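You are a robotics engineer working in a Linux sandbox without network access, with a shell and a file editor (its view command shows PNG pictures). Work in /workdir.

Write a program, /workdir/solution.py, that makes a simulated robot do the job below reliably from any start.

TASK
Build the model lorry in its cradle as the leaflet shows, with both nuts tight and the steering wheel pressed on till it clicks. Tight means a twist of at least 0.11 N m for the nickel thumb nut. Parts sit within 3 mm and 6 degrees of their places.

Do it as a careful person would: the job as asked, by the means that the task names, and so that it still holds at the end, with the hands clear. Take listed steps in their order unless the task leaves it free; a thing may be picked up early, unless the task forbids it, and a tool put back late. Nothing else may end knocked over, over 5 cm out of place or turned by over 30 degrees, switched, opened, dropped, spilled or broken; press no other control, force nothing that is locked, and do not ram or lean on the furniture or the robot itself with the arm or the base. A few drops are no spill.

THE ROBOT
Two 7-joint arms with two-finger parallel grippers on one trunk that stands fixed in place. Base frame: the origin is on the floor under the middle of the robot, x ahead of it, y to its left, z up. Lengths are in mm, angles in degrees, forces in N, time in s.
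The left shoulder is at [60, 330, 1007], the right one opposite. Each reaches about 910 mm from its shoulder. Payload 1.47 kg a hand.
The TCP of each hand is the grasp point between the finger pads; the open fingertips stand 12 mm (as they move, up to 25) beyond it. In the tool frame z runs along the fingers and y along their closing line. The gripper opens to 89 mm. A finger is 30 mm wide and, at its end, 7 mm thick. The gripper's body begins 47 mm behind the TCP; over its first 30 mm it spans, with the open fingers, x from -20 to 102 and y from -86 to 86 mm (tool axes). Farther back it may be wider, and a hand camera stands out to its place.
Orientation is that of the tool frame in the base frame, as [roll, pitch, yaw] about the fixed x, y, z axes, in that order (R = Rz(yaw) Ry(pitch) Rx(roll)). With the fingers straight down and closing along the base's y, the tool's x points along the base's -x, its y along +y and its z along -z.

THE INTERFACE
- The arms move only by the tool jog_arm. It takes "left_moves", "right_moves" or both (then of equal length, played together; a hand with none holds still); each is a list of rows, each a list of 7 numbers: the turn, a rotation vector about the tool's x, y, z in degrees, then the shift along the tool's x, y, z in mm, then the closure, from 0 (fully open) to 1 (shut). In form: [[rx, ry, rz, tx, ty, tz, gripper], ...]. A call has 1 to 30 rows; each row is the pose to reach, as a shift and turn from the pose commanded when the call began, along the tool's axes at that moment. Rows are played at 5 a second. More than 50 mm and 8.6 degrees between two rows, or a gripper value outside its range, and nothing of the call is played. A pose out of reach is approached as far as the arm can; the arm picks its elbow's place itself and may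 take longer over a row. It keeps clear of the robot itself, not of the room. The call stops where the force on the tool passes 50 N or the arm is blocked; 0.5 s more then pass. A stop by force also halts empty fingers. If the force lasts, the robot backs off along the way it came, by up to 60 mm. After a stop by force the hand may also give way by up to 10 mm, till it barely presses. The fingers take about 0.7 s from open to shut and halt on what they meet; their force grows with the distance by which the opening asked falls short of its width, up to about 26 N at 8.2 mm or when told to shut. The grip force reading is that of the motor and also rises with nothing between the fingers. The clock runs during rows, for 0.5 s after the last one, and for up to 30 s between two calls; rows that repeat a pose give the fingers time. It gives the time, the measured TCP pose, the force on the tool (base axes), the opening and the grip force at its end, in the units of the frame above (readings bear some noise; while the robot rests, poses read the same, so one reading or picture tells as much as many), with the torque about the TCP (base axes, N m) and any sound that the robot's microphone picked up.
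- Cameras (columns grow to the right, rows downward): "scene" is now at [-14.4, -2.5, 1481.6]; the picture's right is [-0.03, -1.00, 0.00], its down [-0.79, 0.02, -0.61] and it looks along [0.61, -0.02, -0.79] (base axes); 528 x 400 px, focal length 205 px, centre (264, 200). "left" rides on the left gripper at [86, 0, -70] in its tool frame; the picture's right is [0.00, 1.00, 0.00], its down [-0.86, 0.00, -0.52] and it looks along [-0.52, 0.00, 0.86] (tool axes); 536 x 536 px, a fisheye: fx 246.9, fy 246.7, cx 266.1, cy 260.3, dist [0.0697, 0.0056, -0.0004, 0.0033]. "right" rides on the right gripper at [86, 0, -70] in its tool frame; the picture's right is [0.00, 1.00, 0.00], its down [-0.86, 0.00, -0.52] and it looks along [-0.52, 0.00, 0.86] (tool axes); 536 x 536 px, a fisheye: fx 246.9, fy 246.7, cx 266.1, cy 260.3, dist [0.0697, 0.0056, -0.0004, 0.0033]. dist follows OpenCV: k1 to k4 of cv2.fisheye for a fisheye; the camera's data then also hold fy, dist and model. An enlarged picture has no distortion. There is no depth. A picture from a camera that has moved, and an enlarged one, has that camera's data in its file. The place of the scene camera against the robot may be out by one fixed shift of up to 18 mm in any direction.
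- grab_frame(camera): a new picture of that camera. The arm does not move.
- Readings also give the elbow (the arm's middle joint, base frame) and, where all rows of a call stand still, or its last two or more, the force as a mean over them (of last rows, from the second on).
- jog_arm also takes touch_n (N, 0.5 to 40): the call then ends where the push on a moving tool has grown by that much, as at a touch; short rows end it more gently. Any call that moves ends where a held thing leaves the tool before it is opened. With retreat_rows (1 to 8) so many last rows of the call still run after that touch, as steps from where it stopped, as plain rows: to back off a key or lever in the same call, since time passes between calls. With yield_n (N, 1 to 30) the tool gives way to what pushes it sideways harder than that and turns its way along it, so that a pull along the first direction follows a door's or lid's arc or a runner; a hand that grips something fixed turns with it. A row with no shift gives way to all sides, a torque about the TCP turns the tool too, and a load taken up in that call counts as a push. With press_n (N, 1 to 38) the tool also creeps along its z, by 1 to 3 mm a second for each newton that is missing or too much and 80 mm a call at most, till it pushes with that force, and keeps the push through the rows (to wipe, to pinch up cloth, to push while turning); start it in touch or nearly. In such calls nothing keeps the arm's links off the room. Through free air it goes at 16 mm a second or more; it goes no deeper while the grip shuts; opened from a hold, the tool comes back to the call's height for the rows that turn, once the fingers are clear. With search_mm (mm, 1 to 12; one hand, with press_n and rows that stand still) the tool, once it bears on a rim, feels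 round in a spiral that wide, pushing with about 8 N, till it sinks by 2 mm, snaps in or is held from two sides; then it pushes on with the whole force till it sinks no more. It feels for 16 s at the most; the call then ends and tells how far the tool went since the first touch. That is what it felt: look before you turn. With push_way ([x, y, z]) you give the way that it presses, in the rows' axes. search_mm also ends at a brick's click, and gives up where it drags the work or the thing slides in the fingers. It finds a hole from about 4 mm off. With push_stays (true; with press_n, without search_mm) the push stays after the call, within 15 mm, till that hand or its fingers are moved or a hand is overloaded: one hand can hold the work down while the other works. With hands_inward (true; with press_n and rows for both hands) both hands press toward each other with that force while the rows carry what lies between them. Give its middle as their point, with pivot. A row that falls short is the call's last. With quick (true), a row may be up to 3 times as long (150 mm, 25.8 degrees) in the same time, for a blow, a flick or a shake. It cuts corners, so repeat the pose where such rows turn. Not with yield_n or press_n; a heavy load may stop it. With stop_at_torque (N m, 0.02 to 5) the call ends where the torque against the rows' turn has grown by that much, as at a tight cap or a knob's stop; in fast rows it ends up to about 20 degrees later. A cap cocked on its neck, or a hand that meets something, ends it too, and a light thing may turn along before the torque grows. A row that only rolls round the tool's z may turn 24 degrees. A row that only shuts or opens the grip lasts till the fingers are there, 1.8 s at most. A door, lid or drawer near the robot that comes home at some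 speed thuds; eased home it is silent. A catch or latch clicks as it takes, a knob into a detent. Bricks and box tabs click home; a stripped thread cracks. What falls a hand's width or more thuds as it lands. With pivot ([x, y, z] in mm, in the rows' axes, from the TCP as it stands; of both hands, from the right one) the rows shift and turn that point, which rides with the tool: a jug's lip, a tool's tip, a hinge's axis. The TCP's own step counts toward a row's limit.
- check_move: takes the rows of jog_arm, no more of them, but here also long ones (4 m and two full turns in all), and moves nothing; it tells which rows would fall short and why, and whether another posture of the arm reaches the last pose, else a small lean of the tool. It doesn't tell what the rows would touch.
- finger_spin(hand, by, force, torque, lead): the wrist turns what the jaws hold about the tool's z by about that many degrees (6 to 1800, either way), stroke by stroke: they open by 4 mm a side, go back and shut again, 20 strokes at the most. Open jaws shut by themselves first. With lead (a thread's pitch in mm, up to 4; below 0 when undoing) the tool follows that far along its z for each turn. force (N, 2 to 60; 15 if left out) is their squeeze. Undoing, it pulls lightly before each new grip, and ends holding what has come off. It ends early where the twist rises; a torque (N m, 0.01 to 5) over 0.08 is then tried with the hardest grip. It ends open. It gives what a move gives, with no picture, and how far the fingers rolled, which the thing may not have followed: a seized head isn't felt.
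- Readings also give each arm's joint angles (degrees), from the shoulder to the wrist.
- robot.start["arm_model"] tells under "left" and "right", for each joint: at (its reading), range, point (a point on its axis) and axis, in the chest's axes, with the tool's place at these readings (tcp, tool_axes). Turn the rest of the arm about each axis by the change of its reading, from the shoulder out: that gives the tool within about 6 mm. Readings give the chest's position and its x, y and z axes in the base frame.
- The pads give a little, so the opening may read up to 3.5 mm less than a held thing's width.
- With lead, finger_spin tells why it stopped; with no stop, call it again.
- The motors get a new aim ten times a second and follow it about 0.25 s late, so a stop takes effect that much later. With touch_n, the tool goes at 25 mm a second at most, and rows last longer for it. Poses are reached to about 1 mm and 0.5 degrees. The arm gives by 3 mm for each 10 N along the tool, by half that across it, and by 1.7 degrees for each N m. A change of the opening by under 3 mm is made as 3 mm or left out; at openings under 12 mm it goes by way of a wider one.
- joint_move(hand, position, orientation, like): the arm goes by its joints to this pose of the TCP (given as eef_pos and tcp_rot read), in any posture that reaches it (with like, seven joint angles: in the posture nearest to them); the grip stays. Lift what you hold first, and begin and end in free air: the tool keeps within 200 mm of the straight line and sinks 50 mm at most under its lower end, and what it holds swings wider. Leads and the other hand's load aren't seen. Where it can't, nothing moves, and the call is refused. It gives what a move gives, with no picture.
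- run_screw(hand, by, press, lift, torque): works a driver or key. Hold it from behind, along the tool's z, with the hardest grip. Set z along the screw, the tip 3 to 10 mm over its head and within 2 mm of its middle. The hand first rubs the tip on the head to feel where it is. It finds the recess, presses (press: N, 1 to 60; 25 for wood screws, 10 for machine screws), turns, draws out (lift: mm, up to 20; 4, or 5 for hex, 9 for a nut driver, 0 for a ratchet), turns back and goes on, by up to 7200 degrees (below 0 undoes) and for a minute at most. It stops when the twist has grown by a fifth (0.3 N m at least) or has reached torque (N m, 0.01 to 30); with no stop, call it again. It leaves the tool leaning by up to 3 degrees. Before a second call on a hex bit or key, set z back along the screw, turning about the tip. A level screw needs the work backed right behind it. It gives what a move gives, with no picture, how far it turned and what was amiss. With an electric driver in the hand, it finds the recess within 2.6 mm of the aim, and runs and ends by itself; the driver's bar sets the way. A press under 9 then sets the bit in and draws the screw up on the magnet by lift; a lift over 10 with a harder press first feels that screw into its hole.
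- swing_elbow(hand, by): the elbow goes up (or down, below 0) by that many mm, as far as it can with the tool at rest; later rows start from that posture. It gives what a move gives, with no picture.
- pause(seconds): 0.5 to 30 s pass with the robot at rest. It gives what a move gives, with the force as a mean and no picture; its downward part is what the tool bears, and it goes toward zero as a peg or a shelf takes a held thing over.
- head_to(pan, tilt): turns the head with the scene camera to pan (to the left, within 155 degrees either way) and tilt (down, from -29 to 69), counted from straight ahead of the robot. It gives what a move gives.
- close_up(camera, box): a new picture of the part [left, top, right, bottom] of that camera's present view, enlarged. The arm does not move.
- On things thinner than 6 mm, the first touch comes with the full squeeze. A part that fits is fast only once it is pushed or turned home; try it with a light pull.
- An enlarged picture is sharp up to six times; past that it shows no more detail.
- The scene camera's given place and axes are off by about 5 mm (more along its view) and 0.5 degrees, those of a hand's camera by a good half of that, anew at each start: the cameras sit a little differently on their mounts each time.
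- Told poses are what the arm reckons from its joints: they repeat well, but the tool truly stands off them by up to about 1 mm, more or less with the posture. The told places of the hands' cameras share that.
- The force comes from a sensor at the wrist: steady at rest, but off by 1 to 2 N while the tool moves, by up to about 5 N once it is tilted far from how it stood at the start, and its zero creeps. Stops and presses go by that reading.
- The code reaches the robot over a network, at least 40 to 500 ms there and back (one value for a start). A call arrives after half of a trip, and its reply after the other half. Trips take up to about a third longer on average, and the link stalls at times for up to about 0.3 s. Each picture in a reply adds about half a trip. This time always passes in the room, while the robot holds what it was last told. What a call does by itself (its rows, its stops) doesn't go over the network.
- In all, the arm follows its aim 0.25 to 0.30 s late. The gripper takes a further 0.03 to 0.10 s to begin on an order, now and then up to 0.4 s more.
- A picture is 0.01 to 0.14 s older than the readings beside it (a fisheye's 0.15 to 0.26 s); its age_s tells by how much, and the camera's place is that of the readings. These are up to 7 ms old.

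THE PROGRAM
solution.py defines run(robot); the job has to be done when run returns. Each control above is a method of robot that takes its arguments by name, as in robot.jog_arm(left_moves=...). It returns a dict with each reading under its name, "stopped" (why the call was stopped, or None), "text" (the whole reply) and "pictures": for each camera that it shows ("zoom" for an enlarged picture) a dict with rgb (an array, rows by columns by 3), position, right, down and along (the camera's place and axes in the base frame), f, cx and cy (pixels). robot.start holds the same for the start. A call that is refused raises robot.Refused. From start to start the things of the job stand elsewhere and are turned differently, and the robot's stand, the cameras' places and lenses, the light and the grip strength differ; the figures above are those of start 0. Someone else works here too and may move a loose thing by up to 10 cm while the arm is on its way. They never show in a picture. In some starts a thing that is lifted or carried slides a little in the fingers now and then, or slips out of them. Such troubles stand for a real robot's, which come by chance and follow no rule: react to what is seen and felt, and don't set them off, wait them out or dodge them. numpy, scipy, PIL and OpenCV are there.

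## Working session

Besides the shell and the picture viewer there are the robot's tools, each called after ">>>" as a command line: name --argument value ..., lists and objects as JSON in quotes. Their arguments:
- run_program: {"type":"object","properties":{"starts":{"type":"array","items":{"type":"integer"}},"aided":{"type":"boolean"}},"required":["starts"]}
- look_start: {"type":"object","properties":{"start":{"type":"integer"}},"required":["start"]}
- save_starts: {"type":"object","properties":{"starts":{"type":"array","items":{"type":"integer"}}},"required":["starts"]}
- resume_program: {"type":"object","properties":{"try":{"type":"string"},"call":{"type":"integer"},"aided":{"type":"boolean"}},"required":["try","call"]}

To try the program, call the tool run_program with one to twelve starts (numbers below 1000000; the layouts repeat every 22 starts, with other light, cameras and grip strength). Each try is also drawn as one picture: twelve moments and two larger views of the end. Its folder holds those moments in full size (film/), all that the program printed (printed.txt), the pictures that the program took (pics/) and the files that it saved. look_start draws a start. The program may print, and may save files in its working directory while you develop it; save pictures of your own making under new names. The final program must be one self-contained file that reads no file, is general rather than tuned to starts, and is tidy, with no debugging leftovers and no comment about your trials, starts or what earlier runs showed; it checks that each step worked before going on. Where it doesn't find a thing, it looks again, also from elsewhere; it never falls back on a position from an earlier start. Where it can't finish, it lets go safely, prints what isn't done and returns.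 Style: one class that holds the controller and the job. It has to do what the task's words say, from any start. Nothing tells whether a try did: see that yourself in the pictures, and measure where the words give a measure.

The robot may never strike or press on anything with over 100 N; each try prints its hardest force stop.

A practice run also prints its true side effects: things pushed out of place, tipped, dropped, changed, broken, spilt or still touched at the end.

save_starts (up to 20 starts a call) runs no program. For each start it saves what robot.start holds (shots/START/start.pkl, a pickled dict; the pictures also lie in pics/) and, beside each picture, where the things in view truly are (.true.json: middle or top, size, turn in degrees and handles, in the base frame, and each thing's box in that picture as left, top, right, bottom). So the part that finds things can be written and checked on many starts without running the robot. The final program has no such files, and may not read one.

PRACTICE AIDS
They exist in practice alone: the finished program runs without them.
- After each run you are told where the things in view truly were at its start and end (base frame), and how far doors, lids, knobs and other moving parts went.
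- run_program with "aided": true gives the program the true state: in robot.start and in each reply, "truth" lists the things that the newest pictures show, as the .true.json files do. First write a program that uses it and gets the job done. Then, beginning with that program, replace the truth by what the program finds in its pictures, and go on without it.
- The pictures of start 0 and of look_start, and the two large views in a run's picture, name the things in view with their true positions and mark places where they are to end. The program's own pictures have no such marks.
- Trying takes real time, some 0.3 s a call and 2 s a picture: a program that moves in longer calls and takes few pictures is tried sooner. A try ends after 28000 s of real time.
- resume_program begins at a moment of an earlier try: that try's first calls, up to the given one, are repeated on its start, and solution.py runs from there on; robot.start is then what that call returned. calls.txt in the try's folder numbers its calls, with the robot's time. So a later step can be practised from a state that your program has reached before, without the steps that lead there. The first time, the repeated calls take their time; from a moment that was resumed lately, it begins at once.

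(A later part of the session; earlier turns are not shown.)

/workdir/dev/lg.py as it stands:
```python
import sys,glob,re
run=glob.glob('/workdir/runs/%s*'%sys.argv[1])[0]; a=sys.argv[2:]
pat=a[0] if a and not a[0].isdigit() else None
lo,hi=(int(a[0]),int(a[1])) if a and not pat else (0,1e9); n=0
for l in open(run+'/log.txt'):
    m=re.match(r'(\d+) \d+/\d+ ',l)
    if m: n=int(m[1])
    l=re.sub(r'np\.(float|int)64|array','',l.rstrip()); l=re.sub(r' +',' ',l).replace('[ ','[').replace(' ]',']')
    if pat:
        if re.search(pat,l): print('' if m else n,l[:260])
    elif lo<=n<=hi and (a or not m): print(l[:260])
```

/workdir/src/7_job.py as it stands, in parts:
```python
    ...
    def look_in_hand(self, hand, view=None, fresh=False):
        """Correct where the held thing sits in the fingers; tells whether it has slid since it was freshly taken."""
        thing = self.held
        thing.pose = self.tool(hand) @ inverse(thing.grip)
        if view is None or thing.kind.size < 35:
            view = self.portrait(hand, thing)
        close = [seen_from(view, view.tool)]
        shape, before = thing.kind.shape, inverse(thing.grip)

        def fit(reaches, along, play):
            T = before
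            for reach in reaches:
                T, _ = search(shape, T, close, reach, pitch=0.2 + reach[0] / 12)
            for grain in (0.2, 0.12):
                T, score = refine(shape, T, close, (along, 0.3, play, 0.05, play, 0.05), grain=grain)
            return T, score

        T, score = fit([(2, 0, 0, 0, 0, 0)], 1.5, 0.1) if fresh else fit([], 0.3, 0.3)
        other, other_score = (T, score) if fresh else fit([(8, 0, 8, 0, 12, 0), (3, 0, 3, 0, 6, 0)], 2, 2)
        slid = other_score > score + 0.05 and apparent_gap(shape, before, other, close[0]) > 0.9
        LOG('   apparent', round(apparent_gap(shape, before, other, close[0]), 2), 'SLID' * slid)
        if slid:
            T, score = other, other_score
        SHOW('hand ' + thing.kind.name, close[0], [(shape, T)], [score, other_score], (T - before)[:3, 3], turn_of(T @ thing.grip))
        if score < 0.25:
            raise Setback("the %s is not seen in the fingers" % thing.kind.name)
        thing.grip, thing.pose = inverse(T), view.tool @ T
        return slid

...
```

>>> resume_program --try "023_start12" --call 164

```text
start 12: the program ran to its end; ended at 351 s after 8 calls; force stops 0; side effects: ly nut1 is still touched; picture: runs/024_start12/film.png
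truly, at the start (base frame, mm): wheel set middle [360.0, 33.0, 759.0], turned -158.0 degrees; wheel set middle [495.0, 72.0, 759.0], turned -42.0 degrees; wheel set middle [433.0, 89.0, 759.0], turned -130.0 degrees; lorry chassis middle [486.0, -80.0, 767.0], turned -45.0 degrees; brass radiator middle [584.0, -79.0, 757.0], turned -67.0 degrees; teal bonnet middle [726.0, 56.0, 755.0], turned 63.0 degrees; red seat middle [606.0, 179.0, 753.0], turned 33.0 degrees; cream cab middle [578.0, 333.0, 769.0], turned 102.0 degrees; teal cab roof middle [542.0, 218.0, 747.0], turned -131.0 degrees; load bed middle [734.0, -256.0, 753.0], turned -71.0 degrees; side board middle [782.0, -149.0, 758.0], turned -47.0 degrees; side board middle [808.0, -124.0, 758.0], turned -47.0 degrees; end board middle [835.0, -99.0, 758.0], turned -47.0 degrees; end board middle [861.0, -75.0, 758.0], turned -47.0 degrees; steering wheel middle [676.0, 140.0, 744.0], turned -20.0 degrees; nickel thumb nut middle [641.0, -133.0, 745.0], turned 142.0 degrees
truly, at the end (base frame, mm): wheel set middle [647.0, -35.0, 769.0], turned -45.0 degrees; wheel set middle [676.0, -65.0, 769.0], turned -45.0 degrees; wheel set middle [580.0, 31.0, 769.0], turned -45.0 degrees; lorry chassis middle [628.0, -16.0, 789.0], turned -45.0 degrees; brass radiator middle [584.0, -79.0, 757.0], turned -67.0 degrees; teal bonnet middle [726.0, 56.0, 755.0], turned 63.0 degrees; red seat middle [606.0, 179.0, 753.0], turned 33.0 degrees; cream cab middle [578.0, 333.0, 769.0], turned 102.0 degrees; teal cab roof middle [542.0, 218.0, 747.0], turned -131.0 degrees; load bed middle [661.0, -50.0, 798.0], turned -45.0 degrees; side board middle [808.0, -124.0, 758.0], turned -47.0 degrees; steering wheel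 middle [676.0, 140.0, 744.0], turned -20.0 degrees; nickel thumb nut middle [641.0, -133.0, 745.0], turned 142.0 degrees; nickel thumb nut middle [510.0, -29.0, 745.0], turned -177.0 degrees; board holder middle [821.0, -112.0, 746.0], turned -47.0 degrees; door lever middle [609.0, 695.0, 1021.0], turned to -0.0 degrees (shut 0.0, open 40.0)
truly, parts that move: door lever turns from 0 (shut) to 40 (open) degrees: -0 at the start, -0 to -0 on the way, -0 at the end
EXC TypeError("can't multiply sequence by non-int of type 'numpy.bool'")
```

```bash
cd /workdir; sed -i "s/'SLID' \* slid/'SLID' * int(slid)/" src/7_job.py
```

```text
(no output)
```

>>> resume_program --try "023_start12" --call 164

```text
start 12: the program ran to its end; ended at 1549 s after 788 calls; force stops 0; side effects: none; picture: runs/025_start12/film.png
truly, at the start (base frame, mm): wheel set middle [360.0, 33.0, 759.0], turned -158.0 degrees; wheel set middle [495.0, 72.0, 759.0], turned -42.0 degrees; wheel set middle [433.0, 89.0, 759.0], turned -130.0 degrees; lorry chassis middle [486.0, -80.0, 767.0], turned -45.0 degrees; brass radiator middle [584.0, -79.0, 757.0], turned -67.0 degrees; teal bonnet middle [726.0, 56.0, 755.0], turned 63.0 degrees; red seat middle [606.0, 179.0, 753.0], turned 33.0 degrees; cream cab middle [578.0, 333.0, 769.0], turned 102.0 degrees; teal cab roof middle [542.0, 218.0, 747.0], turned -131.0 degrees; load bed middle [734.0, -256.0, 753.0], turned -71.0 degrees; side board middle [782.0, -149.0, 758.0], turned -47.0 degrees; side board middle [808.0, -124.0, 758.0], turned -47.0 degrees; end board middle [835.0, -99.0, 758.0], turned -47.0 degrees; end board middle [861.0, -75.0, 758.0], turned -47.0 degrees; steering wheel middle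 [676.0, 140.0, 744.0], turned -20.0 degrees; nickel thumb nut middle [641.0, -133.0, 745.0], turned 142.0 degrees
truly, at the end (base frame, mm): wheel set middle [646.0, -36.0, 769.0], turned -45.0 degrees; wheel set middle [676.0, -66.0, 769.0], turned -45.0 degrees; wheel set middle [580.0, 30.0, 769.0], turned -45.0 degrees; lorry chassis middle [627.0, -18.0, 789.0], turned -45.0 degrees; brass radiator middle [584.0, -79.0, 757.0], turned -67.0 degrees; teal bonnet middle [726.0, 56.0, 755.0], turned 63.0 degrees; red seat middle [606.0, 179.0, 753.0], turned 33.0 degrees; cream cab middle [578.0, 333.0, 769.0], turned 102.0 degrees; teal cab roof middle [542.0, 218.0, 747.0], turned -131.0 degrees; load bed middle [661.0, -52.0, 798.0], turned -44.0 degrees; side board middle [782.0, -149.0, 758.0], turned -47.0 degrees; end board middle [835.0, -99.0, 758.0], turned -47.0 degrees; end board middle [861.0, -75.0, 758.0], turned -47.0 degrees; steering wheel middle [676.0, 140.0, 744.0], turned -20.0 degrees; nickel thumb nut middle [641.0, -133.0, 745.0], turned 142.0 degrees; nickel thumb nut middle [643.0, -33.0, 800.0], turned 93.0 degrees
EXC Setback('the nut could not be fitted')
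```

```bash
cd /workdir; python3 dev/lg.py 025_start12 | cut -c1-170 | head -70
```

```text
plan nut ('right', 'c6.0 w19', 'tip', ([-0. , -0. , 4.75]), ([180., -0., 0.]), 'goal 1 room 4.4')
plan nut ('right', 'c4.5 w19', 'tip', ([-0. , -0. , 2.75]), ([180., -0., 0.]), 'goal 1 room 12.5')
 refit nut [0.66] [-0.31 -0.06 -0.14] 0.0
plan nut ('right', 'c4.5 w19', 'tip', ([-0. , -0. , 2.75]), ([180., -0., 0.]), 'goal 1 room 12.5')
grasp [-0.02 0.37 -0.63] [0.1 -0.1 0.24] 19.9
 apparent 0.31
 hand nut [0.64 0.64] [0.41 0.29 0.03] [0. 0.01 -0.]
 apparent 0.49
 hand nut [0.48 0.64] [-0.05 0.03 0.15] [0. 0.07 -0.]
 lorry 0.56 [-0.49 0.58 0.52] [0.01 0.02 -0.02]
error [22.52 39.67] [0.01 0.14 -0.28]
 apparent 0.51
 hand nut [0.49 0.6] [-0.04 -0. 0.1] [0. 0.05 -0.]
 lorry 0.51 [-0.02 -0.04 -0.04] [0.04 0.03 0.04]
error [-0.86 0.15] [-0.07 0.25 0.39]
hover [0.14 0.28] [-0.1 0.29 -0.18]
down 0.6 [-0.14 -0.38 6.16]
 lorry 0.55 [-0.04 -0.74 -0.4] [0.02 -0.03 0.08]
 placed nut [0.5 0.53 0.52 0.53] [-0.52 1.58 2.35] [-0.2 -0.22 -0.04] 1.68 2.4
 lorry 0.61 [0.6 0.41 0.06] [0.01 0.02 0.03]
twist -0.03
twist -0.03
twist -0.03
twist -0.05
twist -0.09
twist -0.08
twist -0.05
 lorry 0.58 [0.71 -0.1 0.07] [0.03 0.03 1.7]
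 placed nut [0.71 0.71 0.58 0.53] [-0.41 -0.66 -0.17] [0.32 -0.52 -0.01] 0.82 -0.07
 lorry 0.59 [0.27 0.04 -0.09] [0.01 0.01 0.04]
twist -0.05
twist -0.07
twist -0.1
twist -0.05
twist -0.06
twist -0.06
twist -0.060000000000000005
twist -0.05
twist -0.08
twist -0.04
twist -0.06
twist -0.11
twist -0.060000000000000005
twist -0.08
 lorry 0.59 [0.1 -0.71 0.3] [0.01 0.03 0.05]
 placed nut [0.71 0.71 0.58 0.36] [-0.21 -0.65 -0.56] [0.16 -0.44 -0.01] 0.71 -0.48
 lorry 0.6 [-0.18 0.05 -0.39] [0.01 0.01 0.05]
twist -0.06
twist -0.04
twist -0.09
twist -0.05
twist -0.08
twist -0.04
twist -0.07
twist -0.05
twist -0.08
twist -0.07
twist -0.019999999999999997
twist -0.09
twist -0.08
twist -0.07
 lorry 0.55 [0.24 -0.05 0.08] [0.01 0.03 -0.16]
 placed nut [0.68 0.68 0.58 0.33] [-0.08 -0.39 -0.48] [0.01 -0.46 -0.02] 0.4 -0.4
 lorry 0.59 [-0.15 -0.06 0.04] [0.02 0.02 0.17]
twist -0.03
twist -0.02
twist -0.02
twist -0.019999999999999997
twist -0.06
twist -0.05
```

```bash
cd /workdir; python3 dev/lg.py 025_start12 190 236 | cut -c1-230 | grep -v "^ lorry"; grep -n "stop" runs/025_start12/log.txt | sed -n 20,22p | cut -c1-600
```

```text
190 20/374 jog_a r 2 [643.7, -32.2, 842.1] [-179.9, 0.2, 156.7] w 27.7 F [-0.2, -0.3, -0.4] [-133, -48, 149, 74, 25, 65, -142]
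191 20/376 jog_a r 8 {'touch_n': 3} [643.3, -32.2, 820.7] [-179.9, 0.2, 156.7] w 27.7 F [-0.1, 0.0, -0.5] [-133, -50, 149, 75, 26, 63, -143]
192 24/380 jog_a r 14 {'stop_at_torque': 0.06} [643.4, -32.4, 820.1] [179.9, 0.0, -126.2] w 19.9 F [-0.1, -0.6, -0.7] [-116, -68, 111, 72, 62, 79, 126]
193 25/384 jog_a r 14 [643.2, -32.3, 820.1] [-179.9, 0.2, 140.0] w 25.4 F [-0.4, -0.3, -0.8] [-131, -51, 146, 74, 29, 64, -128]
194 26/385 jog_a r 2 [643.1, -32.4, 821.3] [-179.9, 0.2, 140.1] w 25.4 F [-0.2, -0.2, -0.6] [-130, -51, 146, 74, 29, 64, -128]
195 30/390 jog_a r 14 {'stop_at_torque': 0.06} [643.3, -32.7, 820.5] [179.9, -0.2, -127.8] w 19.9 F [0.4, 0.0, 0.2] [-116, -68, 111, 71, 62, 79, 128]
196 32/394 jog_a r 14 [643.1, -32.5, 820.3] [-179.9, 0.2, 140.2] w 25.4 F [0.1, -0.2, -0.7] [-131, -50, 147, 75, 28, 63, -127]
197 32/395 jog_a r 2 [644.1, -32.2, 821.2] [-179.9, 0.2, 140.1] w 25.4 F [0.1, -0.2, -0.5] [-131, -50, 147, 74, 28, 64, -127]
198 35/399 jog_a r 14 {'stop_at_torque': 0.06} [644.3, -32.2, 820.5] [180.0, -0.1, -127.2] w 19.9 F [1.0, 1.0, -0.4] [-116, -69, 110, 71, 63, 79, 127]
199 37/403 jog_a r 14 [644.1, -32.2, 820.4] [-179.9, 0.1, 140.0] w 25.7 F [0.0, -0.3, -0.5] [-131, -51, 147, 74, 28, 64, -127]
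200 38/404 jog_a r 2 [643.9, -32.1, 821.1] [-179.9, 0.1, 139.7] w 25.7 F [0.1, -0.2, -0.7] [-131, -50, 146, 74, 28, 64, -127]
201 42/409 jog_a r 14 {'stop_at_torque': 0.06} [644.1, -32.4, 820.5] [-180.0, -0.1, -127.2] w 19.9 F [-1.8, -1.1, 0.3] [-116, -68, 111, 71, 62, 79, 127]
202 43/413 jog_a r 14 [644.2, -32.2, 820.1] [-180.0, 0.2, 139.9] w 25.0 F [-0.3, -0.1, -0.4] [-131, -51, 146, 74, 29, 63, -128]
203 44/414 jog_a r 2 [643.3, -32.5, 821.3] [180.0, 0.2, 139.6] w 25.0 F [-0.1, -0.3, -0.6] [-130, -50, 146, 75, 29, 63, -127]
204 48/418 jog_a r 14 {'stop_at_torque': 0.06} [643.2, -32.7, 820.7] [180.0, 0.0, -127.5] w 19.5 F [-0.3, -1.5, 2.1] [-115, -68, 110, 72, 63, 79, 127]
205 51/422 jog_a r 14 [642.9, -32.3, 820.3] [-179.9, 0.1, 139.8] w 25.0 F [-0.1, -0.4, -0.8] [-130, -51, 146, 74, 29, 64, -128]
206 52/424 jog_a r 2 [644.6, -32.2, 821.0] [-179.9, 0.1, 139.6] w 25.0 F [-0.3, -0.4, -0.6] [-131, -51, 146, 74, 29, 64, -127]
207 58/428 jog_a r 14 {'stop_at_torque': 0.06} [644.6, -32.3, 820.4] [180.0, -0.2, -127.9] w 19.5 F [0.1, 0.5, 0.3] [-116, -68, 111, 71, 62, 79, 128]
208 61/432 jog_a r 14 [643.7, -32.1, 820.1] [180.0, 0.1, 140.5] w 25.0 F [0.1, -0.1, -0.4] [-130, -51, 146, 74, 29, 64, -128]
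209 61/433 jog_a r 2 [643.9, -32.4, 821.2] [-180.0, 0.1, 140.2] w 25.0 F [0.3, 0.0, -0.6] [-130, -51, 145, 74, 29, 64, -128]
210 67/438 jog_a r 14 {'stop_at_torque': 0.06} [644.0, -32.9, 820.5] [179.9, -0.4, -128.3] w 19.5 F [-2.3, -1.3, 0.1] [-116, -68, 111, 71, 62, 79, 128]
211 70/442 jog_a r 14 [644.3, -33.1, 820.0] [180.0, 0.2, 140.4] w 25.0 F [0.1, -0.5, -0.4] [-130, -51, 145, 74, 30, 64, -128]
212 70/443 jog_a r 2 [643.0, -31.7, 822.3] [180.0, 0.2, 140.2] w 25.0 F [0.1, -0.2, -0.8] [-130, -51, 145, 74, 30, 64, -128]
213 75/448 jog_a r 14 {'stop_at_torque': 0.06} [642.9, -31.9, 821.6] [-179.9, -0.3, -125.4] w 19.5 F [-0.1, -0.7, -0.1] [-115, -68, 110, 71, 62, 79, 125] stopped in row 14 (right hand): the torque grew by the amount asked; t
214 76/452 jog_a r 14 [643.3, -31.8, 821.7] [-179.8, 0.0, 140.3] w 25.0 F [0.3, -0.5, -0.2] [-129, -52, 143, 74, 31, 65, -129]
215 77/453 jog_a r 2 [643.0, -31.8, 821.5] [-179.8, 0.1, 140.2] w 25.0 F [0.0, 0.1, -0.4] [-129, -52, 143, 74, 31, 65, -129]
216 79/457 jog_a r 30 {'stop_at_torque': 0.16} [643.2, -32.0, 821.5] [-179.8, 0.2, 122.4] w 19.9 F [-0.1, -0.1, -0.4] [-127, -53, 139, 74, 34, 66, -113] stopped in row 8 (right hand): the torque grew by the amount asked; th
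twist -0.03
217 79/458 jog_a r 2 [643.2, -32.0, 821.4] [-179.8, 0.2, 122.4] w 25.0 F [0.0, -0.1, -0.6] [-127, -53, 139, 74, 34, 66, -113]
218 80/459 jog_a r 13 {'stop_at_torque': 0.06} [643.4, -31.8, 821.4] [-179.8, 0.2, 120.8] w 19.5 F [0.1, 0.1, -0.1] [-126, -54, 138, 73, 36, 66, -112] stopped in row 3 (right hand): the torque grew by the amount asked; th
219 81/461 jog_a r 3 [642.9, -32.2, 821.3] [-179.7, 0.1, 149.3] w 25.0 F [0.3, -0.4, -0.7] [-129, -51, 144, 74, 31, 64, -138]
220 81/462 jog_a r 2 [643.9, -32.0, 821.4] [179.9, -0.2, 149.4] w 25.0 F [0.0, -0.2, -0.6] [-130, -51, 144, 74, 31, 64, -138]
221 83/466 jog_a r 30 {'stop_at_torque': 0.16} [643.9, -32.4, 821.3] [-180.0, -0.2, 132.6] w 19.5 F [0.3, -0.2, -0.7] [-128, -53, 140, 74, 34, 66, -123] stopped in row 8 (right hand): the torque grew by the amount asked; th
twist -0.03
222 84/467 jog_a r 2 [643.8, -32.4, 821.3] [180.0, -0.2, 132.9] w 25.0 F [0.0, -0.1, -0.5] [-128, -53, 140, 74, 34, 66, -123]
223 84/469 jog_a r 13 {'stop_at_torque': 0.06} [644.2, -32.8, 821.3] [-180.0, -0.2, 129.6] w 19.5 F [0.6, 0.2, -0.4] [-127, -53, 139, 74, 36, 66, -120] stopped in row 3 (right hand): the torque grew by the amount asked; th
224 85/470 jog_a r 2 [643.4, -32.1, 821.1] [-180.0, -0.3, 149.5] w 25.0 F [0.6, -0.7, -0.5] [-128, -52, 142, 74, 33, 65, -139]
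225 86/471 jog_a r 2 [643.8, -32.6, 821.6] [179.7, 0.1, 149.3] w 25.0 F [-0.1, -0.3, -0.6] [-128, -52, 141, 74, 33, 64, -139]
226 87/473 jog_a r 30 {'stop_at_torque': 0.16} [643.6, -32.5, 821.6] [179.8, 0.2, 140.9] w 19.9 F [0.0, -0.2, -0.5] [-128, -52, 141, 74, 33, 64, -131] stopped in row 5 (right hand): the torque grew by the amount asked; th
twist -0.03
227 87/475 jog_a r 2 [643.6, -32.5, 821.6] [179.8, 0.2, 140.9] w 24.6 F [-0.1, -0.1, -0.5] [-128, -52, 141, 74, 33, 64, -131]
228 88/476 jog_a r 14 {'stop_at_torque': 0.06} [643.7, -32.6, 821.4] [179.7, 0.2, 138.4] w 19.9 F [-0.2, 0.4, -0.5] [-127, -52, 140, 74, 34, 65, -129] stopped in row 3 (right hand): the torque grew by the amount asked; th
229 89/478 jog_a r 2 [644.1, -32.5, 821.2] [179.7, 0.2, 149.8] w 25.0 F [0.1, -0.2, -0.7] [-128, -52, 141, 75, 33, 64, -140]
230 89/479 jog_a r 2 [644.2, -32.5, 821.4] [180.0, -0.2, 149.7] w 25.0 F [0.0, 0.1, -0.8] [-128, -52, 141, 74, 33, 65, -139]
231 90/481 jog_a r 30 {'stop_at_torque': 0.16} [644.1, -32.5, 821.4] [-179.9, -0.1, 143.0] w 19.9 F [0.0, -0.4, -0.5] [-128, -53, 140, 74, 34, 66, -133] stopped in row 5 (right hand): the torque grew by the amount asked; th
twist -0.05
232 91/482 jog_a r 2 [644.1, -32.4, 821.4] [-179.9, -0.1, 143.0] w 25.0 F [-0.3, 0.0, -0.8] [-128, -53, 140, 74, 34, 66, -133]
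233 92/483 jog_a r 14 {'stop_at_torque': 0.06} [644.6, -32.8, 821.2] [-180.0, -0.1, 137.6] w 19.9 F [0.6, -0.1, -0.7] [-126, -54, 138, 74, 36, 66, -129] stopped in row 3 (right hand): the torque grew by the amount asked; th
234 92/485 jog_a r 2 [644.3, -32.5, 821.5] [-180.0, -0.1, 148.9] w 25.0 F [0.2, 0.0, -0.4] [-127, -53, 139, 74, 35, 66, -139]
235 93/486 jog_a r 2 [643.1, -33.0, 820.9] [-180.0, -0.1, 148.8] w 25.0 F [0.2, -0.3, -0.6] [-127, -53, 139, 74, 35, 66, -139]
236 94/488 jog_a r 30 {'stop_at_torque': 0.16} [643.1, -32.8, 820.9] [-180.0, -0.1, 144.1] w 19.9 F [0.1, -0.1, -0.4] [-126, -53, 138, 74, 36, 66, -135] stopped in row 5 (right hand): the torque grew by the amount asked; th
twist -0.09
96:243 99/499 jog_a r 14 {'stop_at_torque': 0.06} [643.4, -32.1, 822.1] [179.9, -0.1, 128.2] w 19.5 F [0.6, -0.5, -0.2] [-124, -55, 133, 74, 41, 68, -121] stopped in row 3 (right hand): the torque grew by the amount asked; th 
99:246 101/503 jog_a r 30 {'stop_at_torque': 0.16} [643.2, -31.9, 821.3] [-180.0, 0.0, 141.3] w 19.9 F [0.0, 0.0, -0.4] [-124, -55, 134, 74, 39, 67, -134] stopped in row 5 (right hand): the torque grew by the amount asked; th 
110:256 107/516 jog_a r 15 {'stop_at_torque': 0.06} [643.9, -32.9, 820.5] [180.0, 0.0, 152.1] w 19.5 F [0.6, 0.5, -0.3] [-125, -55, 134, 73, 39, 67, -145] stopped in row 3 (right hand): the torque grew by the amount asked; th 
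```

```bash
cd /workdir; grep -E "^(21[3-9]|22[1-6]|236) " runs/025_start12/calls.txt | cut -c1-500; grep -rhn "ft_torque" dev/*.py src_v1/*.py | cut -c1-200; sed -n '/def screw/,/def advance/p' src_v1/7_job.py | head -60
```

```text
213 447.7 s jog_arm
214 451.5 s jog_arm
215 452.7 s jog_arm
216 456.6 s jog_arm
217 457.9 s jog_arm
218 459.3 s jog_arm
219 461.0 s jog_arm
221 465.9 s jog_arm
222 467.2 s jog_arm
223 468.6 s jog_arm
224 470.3 s jog_arm
225 471.4 s jog_arm
226 473.4 s jog_arm
236 487.6 s jog_arm
159:            return self.readings[hand + "_ft_torque"][2]
    def screw_down(self, hand, height):
        """Run the held nut down its stud stroke by stroke, and tighten it."""
        def wrist():
            return self.readings[hand + "_joint angles"][6] * (1 if hand == "right" else -1)

        def twist():
            return self.readings[hand + "_ft_torque"][2]

        for _ in range(18):
            sink = min((140 - wrist()) / 360 * THREAD, self.tool(hand)[2, 3] - height)
            seated = not self.roll(hand, max(140 - wrist(), 30), 0, sink=sink, stop_at_torque=0.06)
            self.roll(hand, -140 - wrist(), 25)
            if seated:
                slack = twist()
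                self.roll(hand, 84, 0, step=3, stop_at_torque=0.16)
                LOG('twist', twist() - slack)
                if twist() - slack > 0.14:
                    return
        raise Setback("a nut did not come tight")

    def place(self, step, plan, seat):
        hand, thing = plan.hand, self.held

        def aim(height):
            return flat(z=height) @ self.guides_of(step)[0].pose @ seat @ plan.turn @ thing.grip

        self.travel(hand, aim(step.entry + 5))
        for _ in range(3):
            view = self.picture(hand, moved(self.tool(hand) @ inverse(thing.grip), (0, 0, -step.entry / 2)), 150)
            self.look_in_hand(view)
            self.look_at_lorry(step, view)
            LOG('error', (aim(0) - view.tool)[:2, 3], turn_of(aim(0) @ inverse(view.tool)))
            self.follow(hand, [aim(step.entry + 3)])
            if np.less(gap_between(aim(step.entry + 4), view.tool), (3.5, 2)).all():
                break
        if abs(aim(0) - self.tool(hand))[:2, 3].max() > 0.6:
            self.follow(hand, [aim(step.entry + 3)])
        LOG('hover', (aim(0) - self.tool(hand))[:2, 3], turn_of(aim(0) @ inverse(self.tool(hand))))
        CHECK(locals())
        left = self.lower(hand, aim(0.3)[2, 3], 2.5 if thing.kind is NUT else 4)
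        LOG('down', round(left, 1), (self.tool(hand) - aim(0))[:3, 3])
        if thing.kind is NUT:
            self.screw_down(hand, aim(0)[2, 3])
        elif thing.kind is STEERING_WHEEL:
            self.play(hand, [self.tool(hand)] * 10, press_n=20)
            LOG('press', (self.tool(hand) - aim(0))[:3, 3])
        self.set_jaws(hand, opening_for(plan.width))
        thing.pose, thing.seat, self.held = self.guides_of(step)[0].pose @ seat, seat, None
        self.follow(hand, [flat(z=step.entry + 15) @ self.tool(hand)])
        view = self.picture(hand, moved(thing.pose, thing.kind.middle), 150)
        T, score = refine(thing.kind.shape, thing.pose, [view], (1.5, 1.5, 1.5, 1, 1, 1), self.screens(thing.pose, thing), 0.25)
        SHOW('placed ' + thing.kind.name, view, [(thing.kind.shape, T)], score, (inverse(thing.pose) @ T)[:3, 3], turn_of(inverse(thing.pose) @ T), screens=self.screens(thing.pose, thing))
        thing.pose = flat(*T[:2, 3], thing.pose[2, 3], yaw_of(T))

    def fit_one(self, step):
        taken = [thing.seat for thing in self.of_kind(step.kind)]
        seats = [seat for seat in step.seats if not any(seat is other for other in taken)]
        goals = [self.guides_of(step)[0].pose @ seat for seat in seats]
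        thing = [thing for thing in self.of_kind(step.kind) if thing.seat is None][0]
        plan = self.pick(thing, goals, step.kind is NUT)
```

```bash
cd /workdir; cat > solution.py <<'EOF'
import numpy as np
def run(robot):
    def roll(a,o,step=22,**k):
        rows=[[0,0,float(t),0,0,0,1-o/89] for t in np.linspace(0,a,int(abs(a)/step)+2)]
        r=robot.jog_arm(right_moves=rows,**k); print(a,o,k,r['right_tcp_rot'],r['right_ft_torque'],r['right_force'],r['right_gripper_width'],r['stopped']); return r
    print(robot.start['right_ft_torque'])
    r=roll(266,0,stop_at_torque=0.06); print(r['text'][-700:])
    roll(-266,25)
    r=roll(60,0,3,stop_at_torque=0.16)
    for i in range(6): roll(3,0,3)
    roll(0,25)
    roll(0,0)
    for i in range(8):
        r=roll(2,0,3)
        if abs(r['right_ft_torque'][2])>0.2: break
    roll(0,25)
EOF
```

```text
(no output)
```

>>> resume_program --try "025_start12" --call 212

```text
start 12: the program ran to its end; ended at 477 s after 20 calls; force stops 0; side effects: none; picture: runs/026_start12/film.png
truly, at the start (base frame, mm): wheel set middle [360.0, 33.0, 759.0], turned -158.0 degrees; wheel set middle [495.0, 72.0, 759.0], turned -42.0 degrees; wheel set middle [433.0, 89.0, 759.0], turned -130.0 degrees; lorry chassis middle [486.0, -80.0, 767.0], turned -45.0 degrees; brass radiator middle [584.0, -79.0, 757.0], turned -67.0 degrees; teal bonnet middle [726.0, 56.0, 755.0], turned 63.0 degrees; red seat middle [606.0, 179.0, 753.0], turned 33.0 degrees; cream cab middle [578.0, 333.0, 769.0], turned 102.0 degrees; teal cab roof middle [542.0, 218.0, 747.0], turned -131.0 degrees; load bed middle [734.0, -256.0, 753.0], turned -71.0 degrees; side board middle [782.0, -149.0, 758.0], turned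 -47.0 degrees; side board middle [808.0, -124.0, 758.0], turned -47.0 degrees; end board middle [835.0, -99.0, 758.0], turned -47.0 degrees; end board middle [861.0, -75.0, 758.0], turned -47.0 degrees; steering wheel middle [676.0, 140.0, 744.0], turned -20.0 degrees; nickel thumb nut middle [641.0, -133.0, 745.0], turned 142.0 degrees
truly, at the end (base frame, mm): wheel set middle [646.0, -35.0, 769.0], turned -45.0 degrees; wheel set middle [676.0, -66.0, 769.0], turned -45.0 degrees; wheel set middle [580.0, 32.0, 769.0], turned -45.0 degrees; lorry chassis middle [628.0, -17.0, 789.0], turned -46.0 degrees; brass radiator middle [584.0, -79.0, 757.0], turned -67.0 degrees; teal bonnet middle [726.0, 56.0, 755.0], turned 63.0 degrees; red seat middle [606.0, 179.0, 753.0], turned 33.0 degrees; cream cab middle [578.0, 333.0, 769.0], turned 102.0 degrees; teal cab roof middle [542.0, 218.0, 747.0], turned -131.0 degrees; load bed middle [661.0, -51.0, 798.0], turned -45.0 degrees; side board middle [782.0, -149.0, 758.0], turned -47.0 degrees; side board middle [808.0, -124.0, 758.0], turned -47.0 degrees; end board middle [835.0, -99.0, 758.0], turned -47.0 degrees; end board middle [861.0, -75.0, 758.0], turned -47.0 degrees; steering wheel middle [676.0, 140.0, 744.0], turned -20.0 degrees; nickel thumb nut middle [641.0, -133.0, 745.0], turned 142.0 degrees
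[0.03, 0.02, -0.01]
266 0 {'stop_at_torque': 0.06} [180.0, -0.3, -125.5] [0.01, 0.0, -0.08] [-0.8, -1.2, -0.4] 19.5 stopped in row 14 (right hand): the torque grew by the amount asked; the commanded pose is now the measured one
t_joint angles: [39.0, -47.2, -35.6, 124.0, -25.4, 96.8, 30.0]
left_elbow: [-64.9, 471.0, 1237.1]
right_eef_pos: [642.3, -31.3, 821.6]
right_tcp_rot: [180.0, -0.3, -125.5]
right_force: [-0.8, -1.2, -0.4]
right_ft_torque: [0.01, 0.0, -0.08]
right_gripper_width: 19.5
right_gripper_force: 28.1
right_joint angles: [-115.5, -68.0, 111.0, 71.3, 61.7, 79.0, 125.7]
right_elbow: [224.0, -100.1, 1099.1]
right joints allow a turn about the tool's z of: [50.0, -320.0]
chest position: [-0.2, 0.1, 1007.0]
chest axes: [[1.0, 0.0, 0.0], [0.0, 1.0, 0.0], [0.0, 0.0, 1.0]]
head pan, tilt: [8.5, 53.6]
stopped in row 14 (right hand): the torque grew by the amount asked; the commanded pose is now the measured one
-266 25 {} [-179.8, 0.1, 140.9] [0.02, 0.04, 0.01] [0.2, -0.1, -0.5] 25.0 None
60 0 {'stop_at_torque': 0.16} [-179.7, 0.2, 123.8] [0.02, 0.01, -0.03] [0.0, -0.3, -0.5] 19.9 stopped in row 8 (right hand): the torque grew by the amount asked; the commanded pose is now the measured one
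3 0 {} [-179.7, 0.2, 121.1] [0.04, 0.0, 0.13] [-0.2, -0.4, -0.6] 19.9 None
3 0 {} [-179.8, 0.2, 118.2] [0.03, -0.03, 0.11] [-0.2, -0.1, -0.6] 19.9 None
3 0 {} [-179.8, 0.2, 115.1] [0.03, 0.04, 0.1] [0.2, -0.2, -0.6] 19.9 None
3 0 {} [-179.8, 0.2, 112.0] [0.06, 0.05, 0.05] [0.2, -0.5, -0.6] 19.9 None
3 0 {} [-179.8, 0.1, 109.1] [0.01, 0.01, 0.07] [0.2, 0.0, -0.5] 19.5 None
3 0 {} [-179.8, 0.1, 105.9] [0.01, -0.04, 0.08] [-0.2, 0.1, -0.5] 19.5 None
0 25 {} [-179.8, 0.1, 105.8] [0.0, -0.01, 0.0] [-0.1, 0.0, -0.7] 25.0 None
0 0 {} [-179.8, 0.1, 105.8] [0.01, 0.01, -0.01] [0.0, 0.0, -0.4] 19.5 None
2 0 {} [-179.9, 0.1, 103.9] [0.04, 0.04, 0.1] [0.2, -0.2, -0.6] 19.5 None
2 0 {} [-179.9, 0.1, 102.1] [0.05, 0.04, 0.12] [0.2, -0.3, -0.6] 19.5 None
2 0 {} [-179.9, 0.0, 100.2] [0.01, -0.01, 0.11] [0.0, 0.0, -0.5] 19.9 None
2 0 {} [-179.9, 0.2, 98.2] [0.04, -0.05, 0.14] [0.1, 0.0, -0.6] 19.9 None
2 0 {} [-179.8, 0.2, 96.1] [0.03, 0.03, 0.12] [0.5, -0.2, -0.4] 19.9 None
2 0 {} [-179.8, 0.2, 94.2] [0.05, -0.01, 0.11] [0.2, -0.1, -0.4] 19.9 None
2 0 {} [-179.8, 0.2, 92.2] [0.05, 0.0, 0.09] [0.1, -0.4, -0.8] 19.9 None
2 0 {} [-179.9, 0.2, 90.3] [0.02, 0.01, 0.12] [0.6, 0.1, -0.6] 19.9 None
0 25 {} [-179.9, 0.2, 89.7] [0.0, 0.0, 0.0] [-0.1, 0.0, -0.6] 24.6 None
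```

```bash
cd /workdir; cat > solution.py <<'EOF'
import numpy as np
def run(robot):
    def nut():
        r=robot.grab_frame(camera='right')
        return [(t['centre'],t.get('yaw',t.get('turn'))) for t in r['truth'] if 'nut' in t['name'] and t['centre'][2]>780]
    def roll(a,o,step=22,look=True,dz=0,**k):
        rows=[[0,0,float(t),0,0,dz,1-o/89] for t in np.linspace(0,a,int(abs(a)/step)+2)]
        r=robot.jog_arm(right_moves=rows,**k); print(a,o,k,r['right_eef_pos'][2],r['right_tcp_rot'][2],r['right_ft_torque'][2],r['right_force'],r['right_gripper_width'],bool(r['stopped']),look and nut()); return r
    print(nut())
    r=roll(266,0,stop_at_torque=0.06)
    roll(-266,25)
    roll(0,0,look=False)
    for i in range(14): roll(4,0,3)
    roll(0,25)
    r=robot.finger_spin(hand='right',by=90,torque=0.16,force=30); print(r['text'][-400:],nut())
EOF
```

```text
(no output)
```

>>> resume_program --try "025_start12" --call 212 --aided true

```text
start 12: the program ran to its end; ended at 490 s after 38 calls; force stops 0; side effects: ly bed is still touched; picture: runs/027_start12/film.png
truly, at the start (base frame, mm): wheel set middle [360.0, 33.0, 759.0], turned -158.0 degrees; wheel set middle [495.0, 72.0, 759.0], turned -42.0 degrees; wheel set middle [433.0, 89.0, 759.0], turned -130.0 degrees; lorry chassis middle [486.0, -80.0, 767.0], turned -45.0 degrees; brass radiator middle [584.0, -79.0, 757.0], turned -67.0 degrees; teal bonnet middle [726.0, 56.0, 755.0], turned 63.0 degrees; red seat middle [606.0, 179.0, 753.0], turned 33.0 degrees; cream cab middle [578.0, 333.0, 769.0], turned 102.0 degrees; teal cab roof middle [542.0, 218.0, 747.0], turned -131.0 degrees; load bed middle [734.0, -256.0, 753.0], turned -71.0 degrees; side board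 middle [782.0, -149.0, 758.0], turned -47.0 degrees; side board middle [808.0, -124.0, 758.0], turned -47.0 degrees; end board middle [835.0, -99.0, 758.0], turned -47.0 degrees; end board middle [861.0, -75.0, 758.0], turned -47.0 degrees; steering wheel middle [676.0, 140.0, 744.0], turned -20.0 degrees; nickel thumb nut middle [641.0, -133.0, 745.0], turned 142.0 degrees
truly, at the end (base frame, mm): wheel set middle [646.0, -35.0, 769.0], turned -45.0 degrees; wheel set middle [676.0, -66.0, 769.0], turned -45.0 degrees; wheel set middle [579.0, 31.0, 769.0], turned -45.0 degrees; lorry chassis middle [627.0, -17.0, 789.0], turned -44.0 degrees; brass radiator middle [584.0, -79.0, 757.0], turned -67.0 degrees; teal bonnet middle [726.0, 56.0, 755.0], turned 63.0 degrees; red seat middle [606.0, 179.0, 753.0], turned 33.0 degrees; cream cab middle [578.0, 333.0, 769.0], turned 102.0 degrees; teal cab roof middle [542.0, 218.0, 747.0], turned -131.0 degrees; load bed middle [661.0, -51.0, 798.0], turned -43.0 degrees; side board middle [782.0, -149.0, 758.0], turned -47.0 degrees; side board middle [808.0, -124.0, 758.0], turned -47.0 degrees; end board middle [835.0, -99.0, 758.0], turned -47.0 degrees; end board middle [861.0, -75.0, 758.0], turned -47.0 degrees; steering wheel middle [676.0, 140.0, 744.0], turned -20.0 degrees; nickel thumb nut middle [641.0, -133.0, 745.0], turned 142.0 degrees
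[([644.0, -32.0, 800.0], 21.0)]
266 0 {'stop_at_torque': 0.06} 821.6 -123.0 -0.06 [-0.4, -0.8, -0.6] 19.5 True []
-266 25 {} 822.0 143.2 -0.01 [0.0, -0.2, -0.6] 25.0 False [([644.0, -32.0, 800.0], 118.0)]
0 0 {} 821.7 142.9 -0.01 [0.3, 0.1, -0.6] 19.9 False False
4 0 {} 821.7 139.3 0.05 [-0.2, 0.3, -0.7] 19.9 False [([644.0, -32.0, 800.0], 114.0)]
4 0 {} 821.7 135.5 0.06 [-0.3, 0.1, -0.6] 19.9 False [([644.0, -32.0, 800.0], 110.0)]
4 0 {} 821.7 131.3 0.07 [-0.1, -0.1, -0.8] 19.9 False [([644.0, -32.0, 800.0], 106.0)]
4 0 {} 821.7 127.4 0.12 [0.3, -0.1, -0.4] 19.9 False [([644.0, -32.0, 800.0], 102.0)]
4 0 {} 821.7 123.2 0.13 [-0.3, -0.1, -0.4] 19.9 False [([644.0, -32.0, 800.0], 98.0)]
4 0 {} 821.7 119.5 0.13 [-0.5, -0.2, -0.8] 19.9 False [([644.0, -32.0, 800.0], 96.0)]
4 0 {} 821.7 115.5 0.09 [-0.1, -0.1, -0.8] 19.9 False [([643.0, -32.0, 800.0], 96.0)]
4 0 {} 821.7 111.4 0.05 [0.1, -0.1, -0.6] 19.5 False [([643.0, -32.0, 800.0], 96.0)]
4 0 {} 821.7 107.3 0.08 [0.2, -0.1, -0.6] 19.5 False [([643.0, -33.0, 800.0], 96.0)]
4 0 {} 821.7 103.3 0.11 [-0.1, -0.2, -0.4] 19.5 False []
4 0 {} 821.7 99.3 0.1 [0.4, -0.2, -0.2] 19.9 False []
4 0 {} 821.7 95.2 0.11 [0.2, -0.3, -0.5] 19.9 False []
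4 0 {} 821.7 91.4 0.13 [0.2, -0.2, -0.6] 19.9 False []
4 0 {} 821.7 87.2 0.1 [0.1, -0.2, -0.5] 19.5 False []
0 25 {} 821.7 87.1 0.0 [-0.2, -0.3, -0.5] 25.0 False []
orque: [0.04, 0.04, 0.0]
right_gripper_width: 30.0
right_gripper_force: 0.1
right_joint angles: [-122.8, -56.7, 130.8, 72.9, 42.9, 68.9, -71.2]
right_elbow: [235.9, -129.9, 1138.9]
chest position: [-0.2, 0.1, 1007.0]
chest axes: [[1.0, 0.0, 0.0], [0.0, 1.0, 0.0], [0.0, 0.0, 1.0]]
head pan, tilt: [8.5, 53.6]
fingers rolled: 1.0
strokes: 2
stopped: the twist at the wrist rose to the torque asked for []
```

```bash
cd /workdir; cat > solution.py <<'EOF'
import numpy as np
def run(robot):
    def nut():
        r=robot.jog_arm(right_moves=[[0,0,0,0,0,-25,1-25/89]]*2)
        r=robot.close_up(camera='right',box=[200,200,340,380])
        o=[(t['centre'],t.get('yaw',t.get('turn'))) for t in r['truth'] if ('nut' in t['name'] or 'bed' in t['name']) and t['centre'][2]>780]
        r=robot.jog_arm(right_moves=[[0,0,0,0,0,25,1-25/89]]*2)
        return o
    def roll(a,o,step=22,look=False,dz=0,**k):
        rows=[[0,0,float(t),0,0,dz,1-o/89] for t in np.linspace(0,a,int(abs(a)/step)+2)]
        r=robot.jog_arm(right_moves=rows,**k); print(a,o,k,r['right_eef_pos'][2],r['right_tcp_rot'][2],r['right_ft_torque'][2],r['right_force'],r['right_gripper_width'],bool(r['stopped'])); return r
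    r=roll(266,0,stop_at_torque=0.06)
    roll(-266,25); print(nut())
    for k in (0.13,0.16,0.2,0.25):
        roll(60,0,3,stop_at_torque=k); roll(0,25); print(nut())
    roll(60,0,3); roll(-100,25); print(nut())
    roll(60,0,12); roll(-60,25); print(nut())
    roll(0,25,dz=2); roll(60,0,3); roll(-60,25); print(nut())
    r=robot.finger_spin(hand='right',by=90,torque=0.2,force=30); print(r['text'][-100:],nut())
    r=robot.finger_spin(hand='right',by=90,torque=0.25,force=30); print(r['text'][-100:],nut())
EOF
```

```text
(no output)
```

>>> resume_program --try "025_start12" --call 212 --aided true

```text
start 12: the program ran to its end; ended at 546 s after 49 calls; force stops 0; side effects: ly bed is still touched; picture: runs/028_start12/film.png
truly, at the start (base frame, mm): wheel set middle [360.0, 33.0, 759.0], turned -158.0 degrees; wheel set middle [495.0, 72.0, 759.0], turned -42.0 degrees; wheel set middle [433.0, 89.0, 759.0], turned -130.0 degrees; lorry chassis middle [486.0, -80.0, 767.0], turned -45.0 degrees; brass radiator middle [584.0, -79.0, 757.0], turned -67.0 degrees; teal bonnet middle [726.0, 56.0, 755.0], turned 63.0 degrees; red seat middle [606.0, 179.0, 753.0], turned 33.0 degrees; cream cab middle [578.0, 333.0, 769.0], turned 102.0 degrees; teal cab roof middle [542.0, 218.0, 747.0], turned -131.0 degrees; load bed middle [734.0, -256.0, 753.0], turned -71.0 degrees; side board middle [782.0, -149.0, 758.0], turned -47.0 degrees; side board middle [808.0, -124.0, 758.0], turned -47.0 degrees; end board middle [835.0, -99.0, 758.0], turned -47.0 degrees; end board middle [861.0, -75.0, 758.0], turned -47.0 degrees; steering wheel middle [676.0, 140.0, 744.0], turned -20.0 degrees; nickel thumb nut middle [641.0, -133.0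, 745.0], turned 142.0 degrees
truly, at the end (base frame, mm): wheel set middle [645.0, -35.0, 769.0], turned -45.0 degrees; wheel set middle [675.0, -65.0, 769.0], turned -45.0 degrees; wheel set middle [579.0, 33.0, 769.0], turned -45.0 degrees; lorry chassis middle [627.0, -16.0, 789.0], turned -46.0 degrees; brass radiator middle [584.0, -79.0, 757.0], turned -67.0 degrees; teal bonnet middle [726.0, 56.0, 755.0], turned 63.0 degrees; red seat middle [606.0, 179.0, 753.0], turned 33.0 degrees; cream cab middle [578.0, 333.0, 769.0], turned 102.0 degrees; teal cab roof middle [542.0, 218.0, 747.0], turned -131.0 degrees; load bed middle [660.0, -51.0, 798.0], turned -45.0 degrees; side board middle [782.0, -149.0, 758.0], turned -47.0 degrees; side board middle [808.0, -124.0, 758.0], turned -47.0 degrees; end board middle [835.0, -99.0, 758.0], turned -47.0 degrees; end board middle [861.0, -75.0, 758.0], turned -47.0 degrees; steering wheel middle [676.0, 140.0, 744.0], turned -20.0 degrees; nickel thumb nut middle [641.0, -133.0, 745.0], turned 142.0 degrees
266 0 {'stop_at_torque': 0.06} 821.6 -125.5 -0.08 [-0.8, -1.2, -0.4] 19.5 True
-266 25 {} 821.5 140.9 0.01 [0.2, -0.1, -0.5] 25.0 False
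[([662.0, -50.0, 798.0], -43.0), ([644.0, -32.0, 800.0], 115.0)]
60 0 {'stop_at_torque': 0.13} 821.4 127.2 -0.02 [-0.1, -0.2, -0.5] 19.9 True
0 25 {} 821.4 127.2 0.0 [-0.1, -0.2, -0.6] 25.0 False
[([662.0, -51.0, 798.0], -44.0), ([644.0, -32.0, 800.0], 102.0)]
60 0 {'stop_at_torque': 0.16} 821.7 122.4 -0.06 [-0.1, 0.0, -0.5] 19.9 True
0 25 {} 821.7 122.5 0.0 [0.0, -0.2, -0.8] 25.0 False
[([662.0, -51.0, 798.0], -44.0), ([644.0, -32.0, 800.0], 98.0)]
60 0 {'stop_at_torque': 0.2} 821.7 81.9 -0.02 [1.0, 0.3, -0.6] 19.5 True
0 25 {} 821.7 81.9 0.0 [0.1, -0.3, -0.6] 25.0 False
[([661.0, -51.0, 798.0], -45.0), ([643.0, -33.0, 800.0], 95.0)]
60 0 {'stop_at_torque': 0.25} 822.3 22.3 0.11 [0.4, -2.0, -0.3] 19.9 False
0 25 {} 822.2 22.3 -0.01 [0.2, -0.4, -0.7] 25.0 False
[([661.0, -51.0, 798.0], -45.0), ([643.0, -32.0, 800.0], 90.0)]
60 0 {} 829.0 -37.6 0.09 [-2.8, -4.0, 11.0] 0.0 False
-100 25 {} 821.8 62.3 0.0 [0.0, -0.1, -0.7] 25.0 False
[([661.0, -50.0, 798.0], -45.0), ([643.0, -32.0, 800.0], 91.0)]
60 0 {} 822.5 2.2 0.13 [-0.2, -2.6, -0.5] 19.9 False
-60 25 {} 822.4 62.4 -0.01 [0.2, 0.0, -0.7] 24.6 False
[([662.0, -49.0, 798.0], -44.0), ([644.0, -31.0, 800.0], 90.0)]
0 25 {} 820.0 62.2 0.0 [0.2, 0.0, -0.1] 24.6 False
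60 0 {} 820.1 2.2 0.13 [0.1, -0.5, -0.7] 19.5 False
-60 25 {} 820.1 62.1 0.0 [-0.1, 0.1, -0.7] 25.0 False
[([661.0, -49.0, 798.0], -44.0), ([643.0, -31.0, 800.0], 60.0)]
5, 53.6]
fingers rolled: 1.0
strokes: 2
stopped: the twist at the wrist rose to the torque asked for [([661.0, -49.0, 798.0], -43.0), ([643.0, -32.0, 800.0], 61.0)]
 0.0], [0.0, 1.0, 0.0], [0.0, 0.0, 1.0]]
head pan, tilt: [8.5, 53.6]
fingers rolled: 90.0
strokes: 2 [([660.0, -50.0, 798.0], -45.0), ([642.0, -32.0, 800.0], 53.0)]
```

```bash
cd /workdir; cat > solution.py <<'EOF'
import numpy as np
def run(robot):
    def nut():
        r=robot.close_up(camera='right',box=[200,200,340,380])
        return [(t.get('yaw',t.get('turn'))) for t in r['truth'] if ('nut' in t['name'] or 'bed' in t['name']) and t['centre'][2]>780]
    def roll(a,o,step=22,look=False,dz=0,**k):
        rows=[[0,0,float(t),0,0,dz,1-o/89] for t in np.linspace(0,a,int(abs(a)/step)+2)]
        r=robot.jog_arm(right_moves=rows,**k); print(a,o,k,r['right_eef_pos'][2],r['right_tcp_rot'][2],r['right_ft_torque'][2],r['right_force'],r['right_gripper_width'],bool(r['stopped']),r.get('heard'),look and nut()); return r
    roll(200,25)
    roll(0,25,dz=2)
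    roll(-200,25,look=True)
    roll(220,0)
    roll(-220,25,look=True)
    roll(0,0)
    for i in range(22): roll(6,0,3,look=True)
    roll(0,25,look=True)
    roll(0,25,dz=-25,look=True)
EOF
```

```text
(no output)
```

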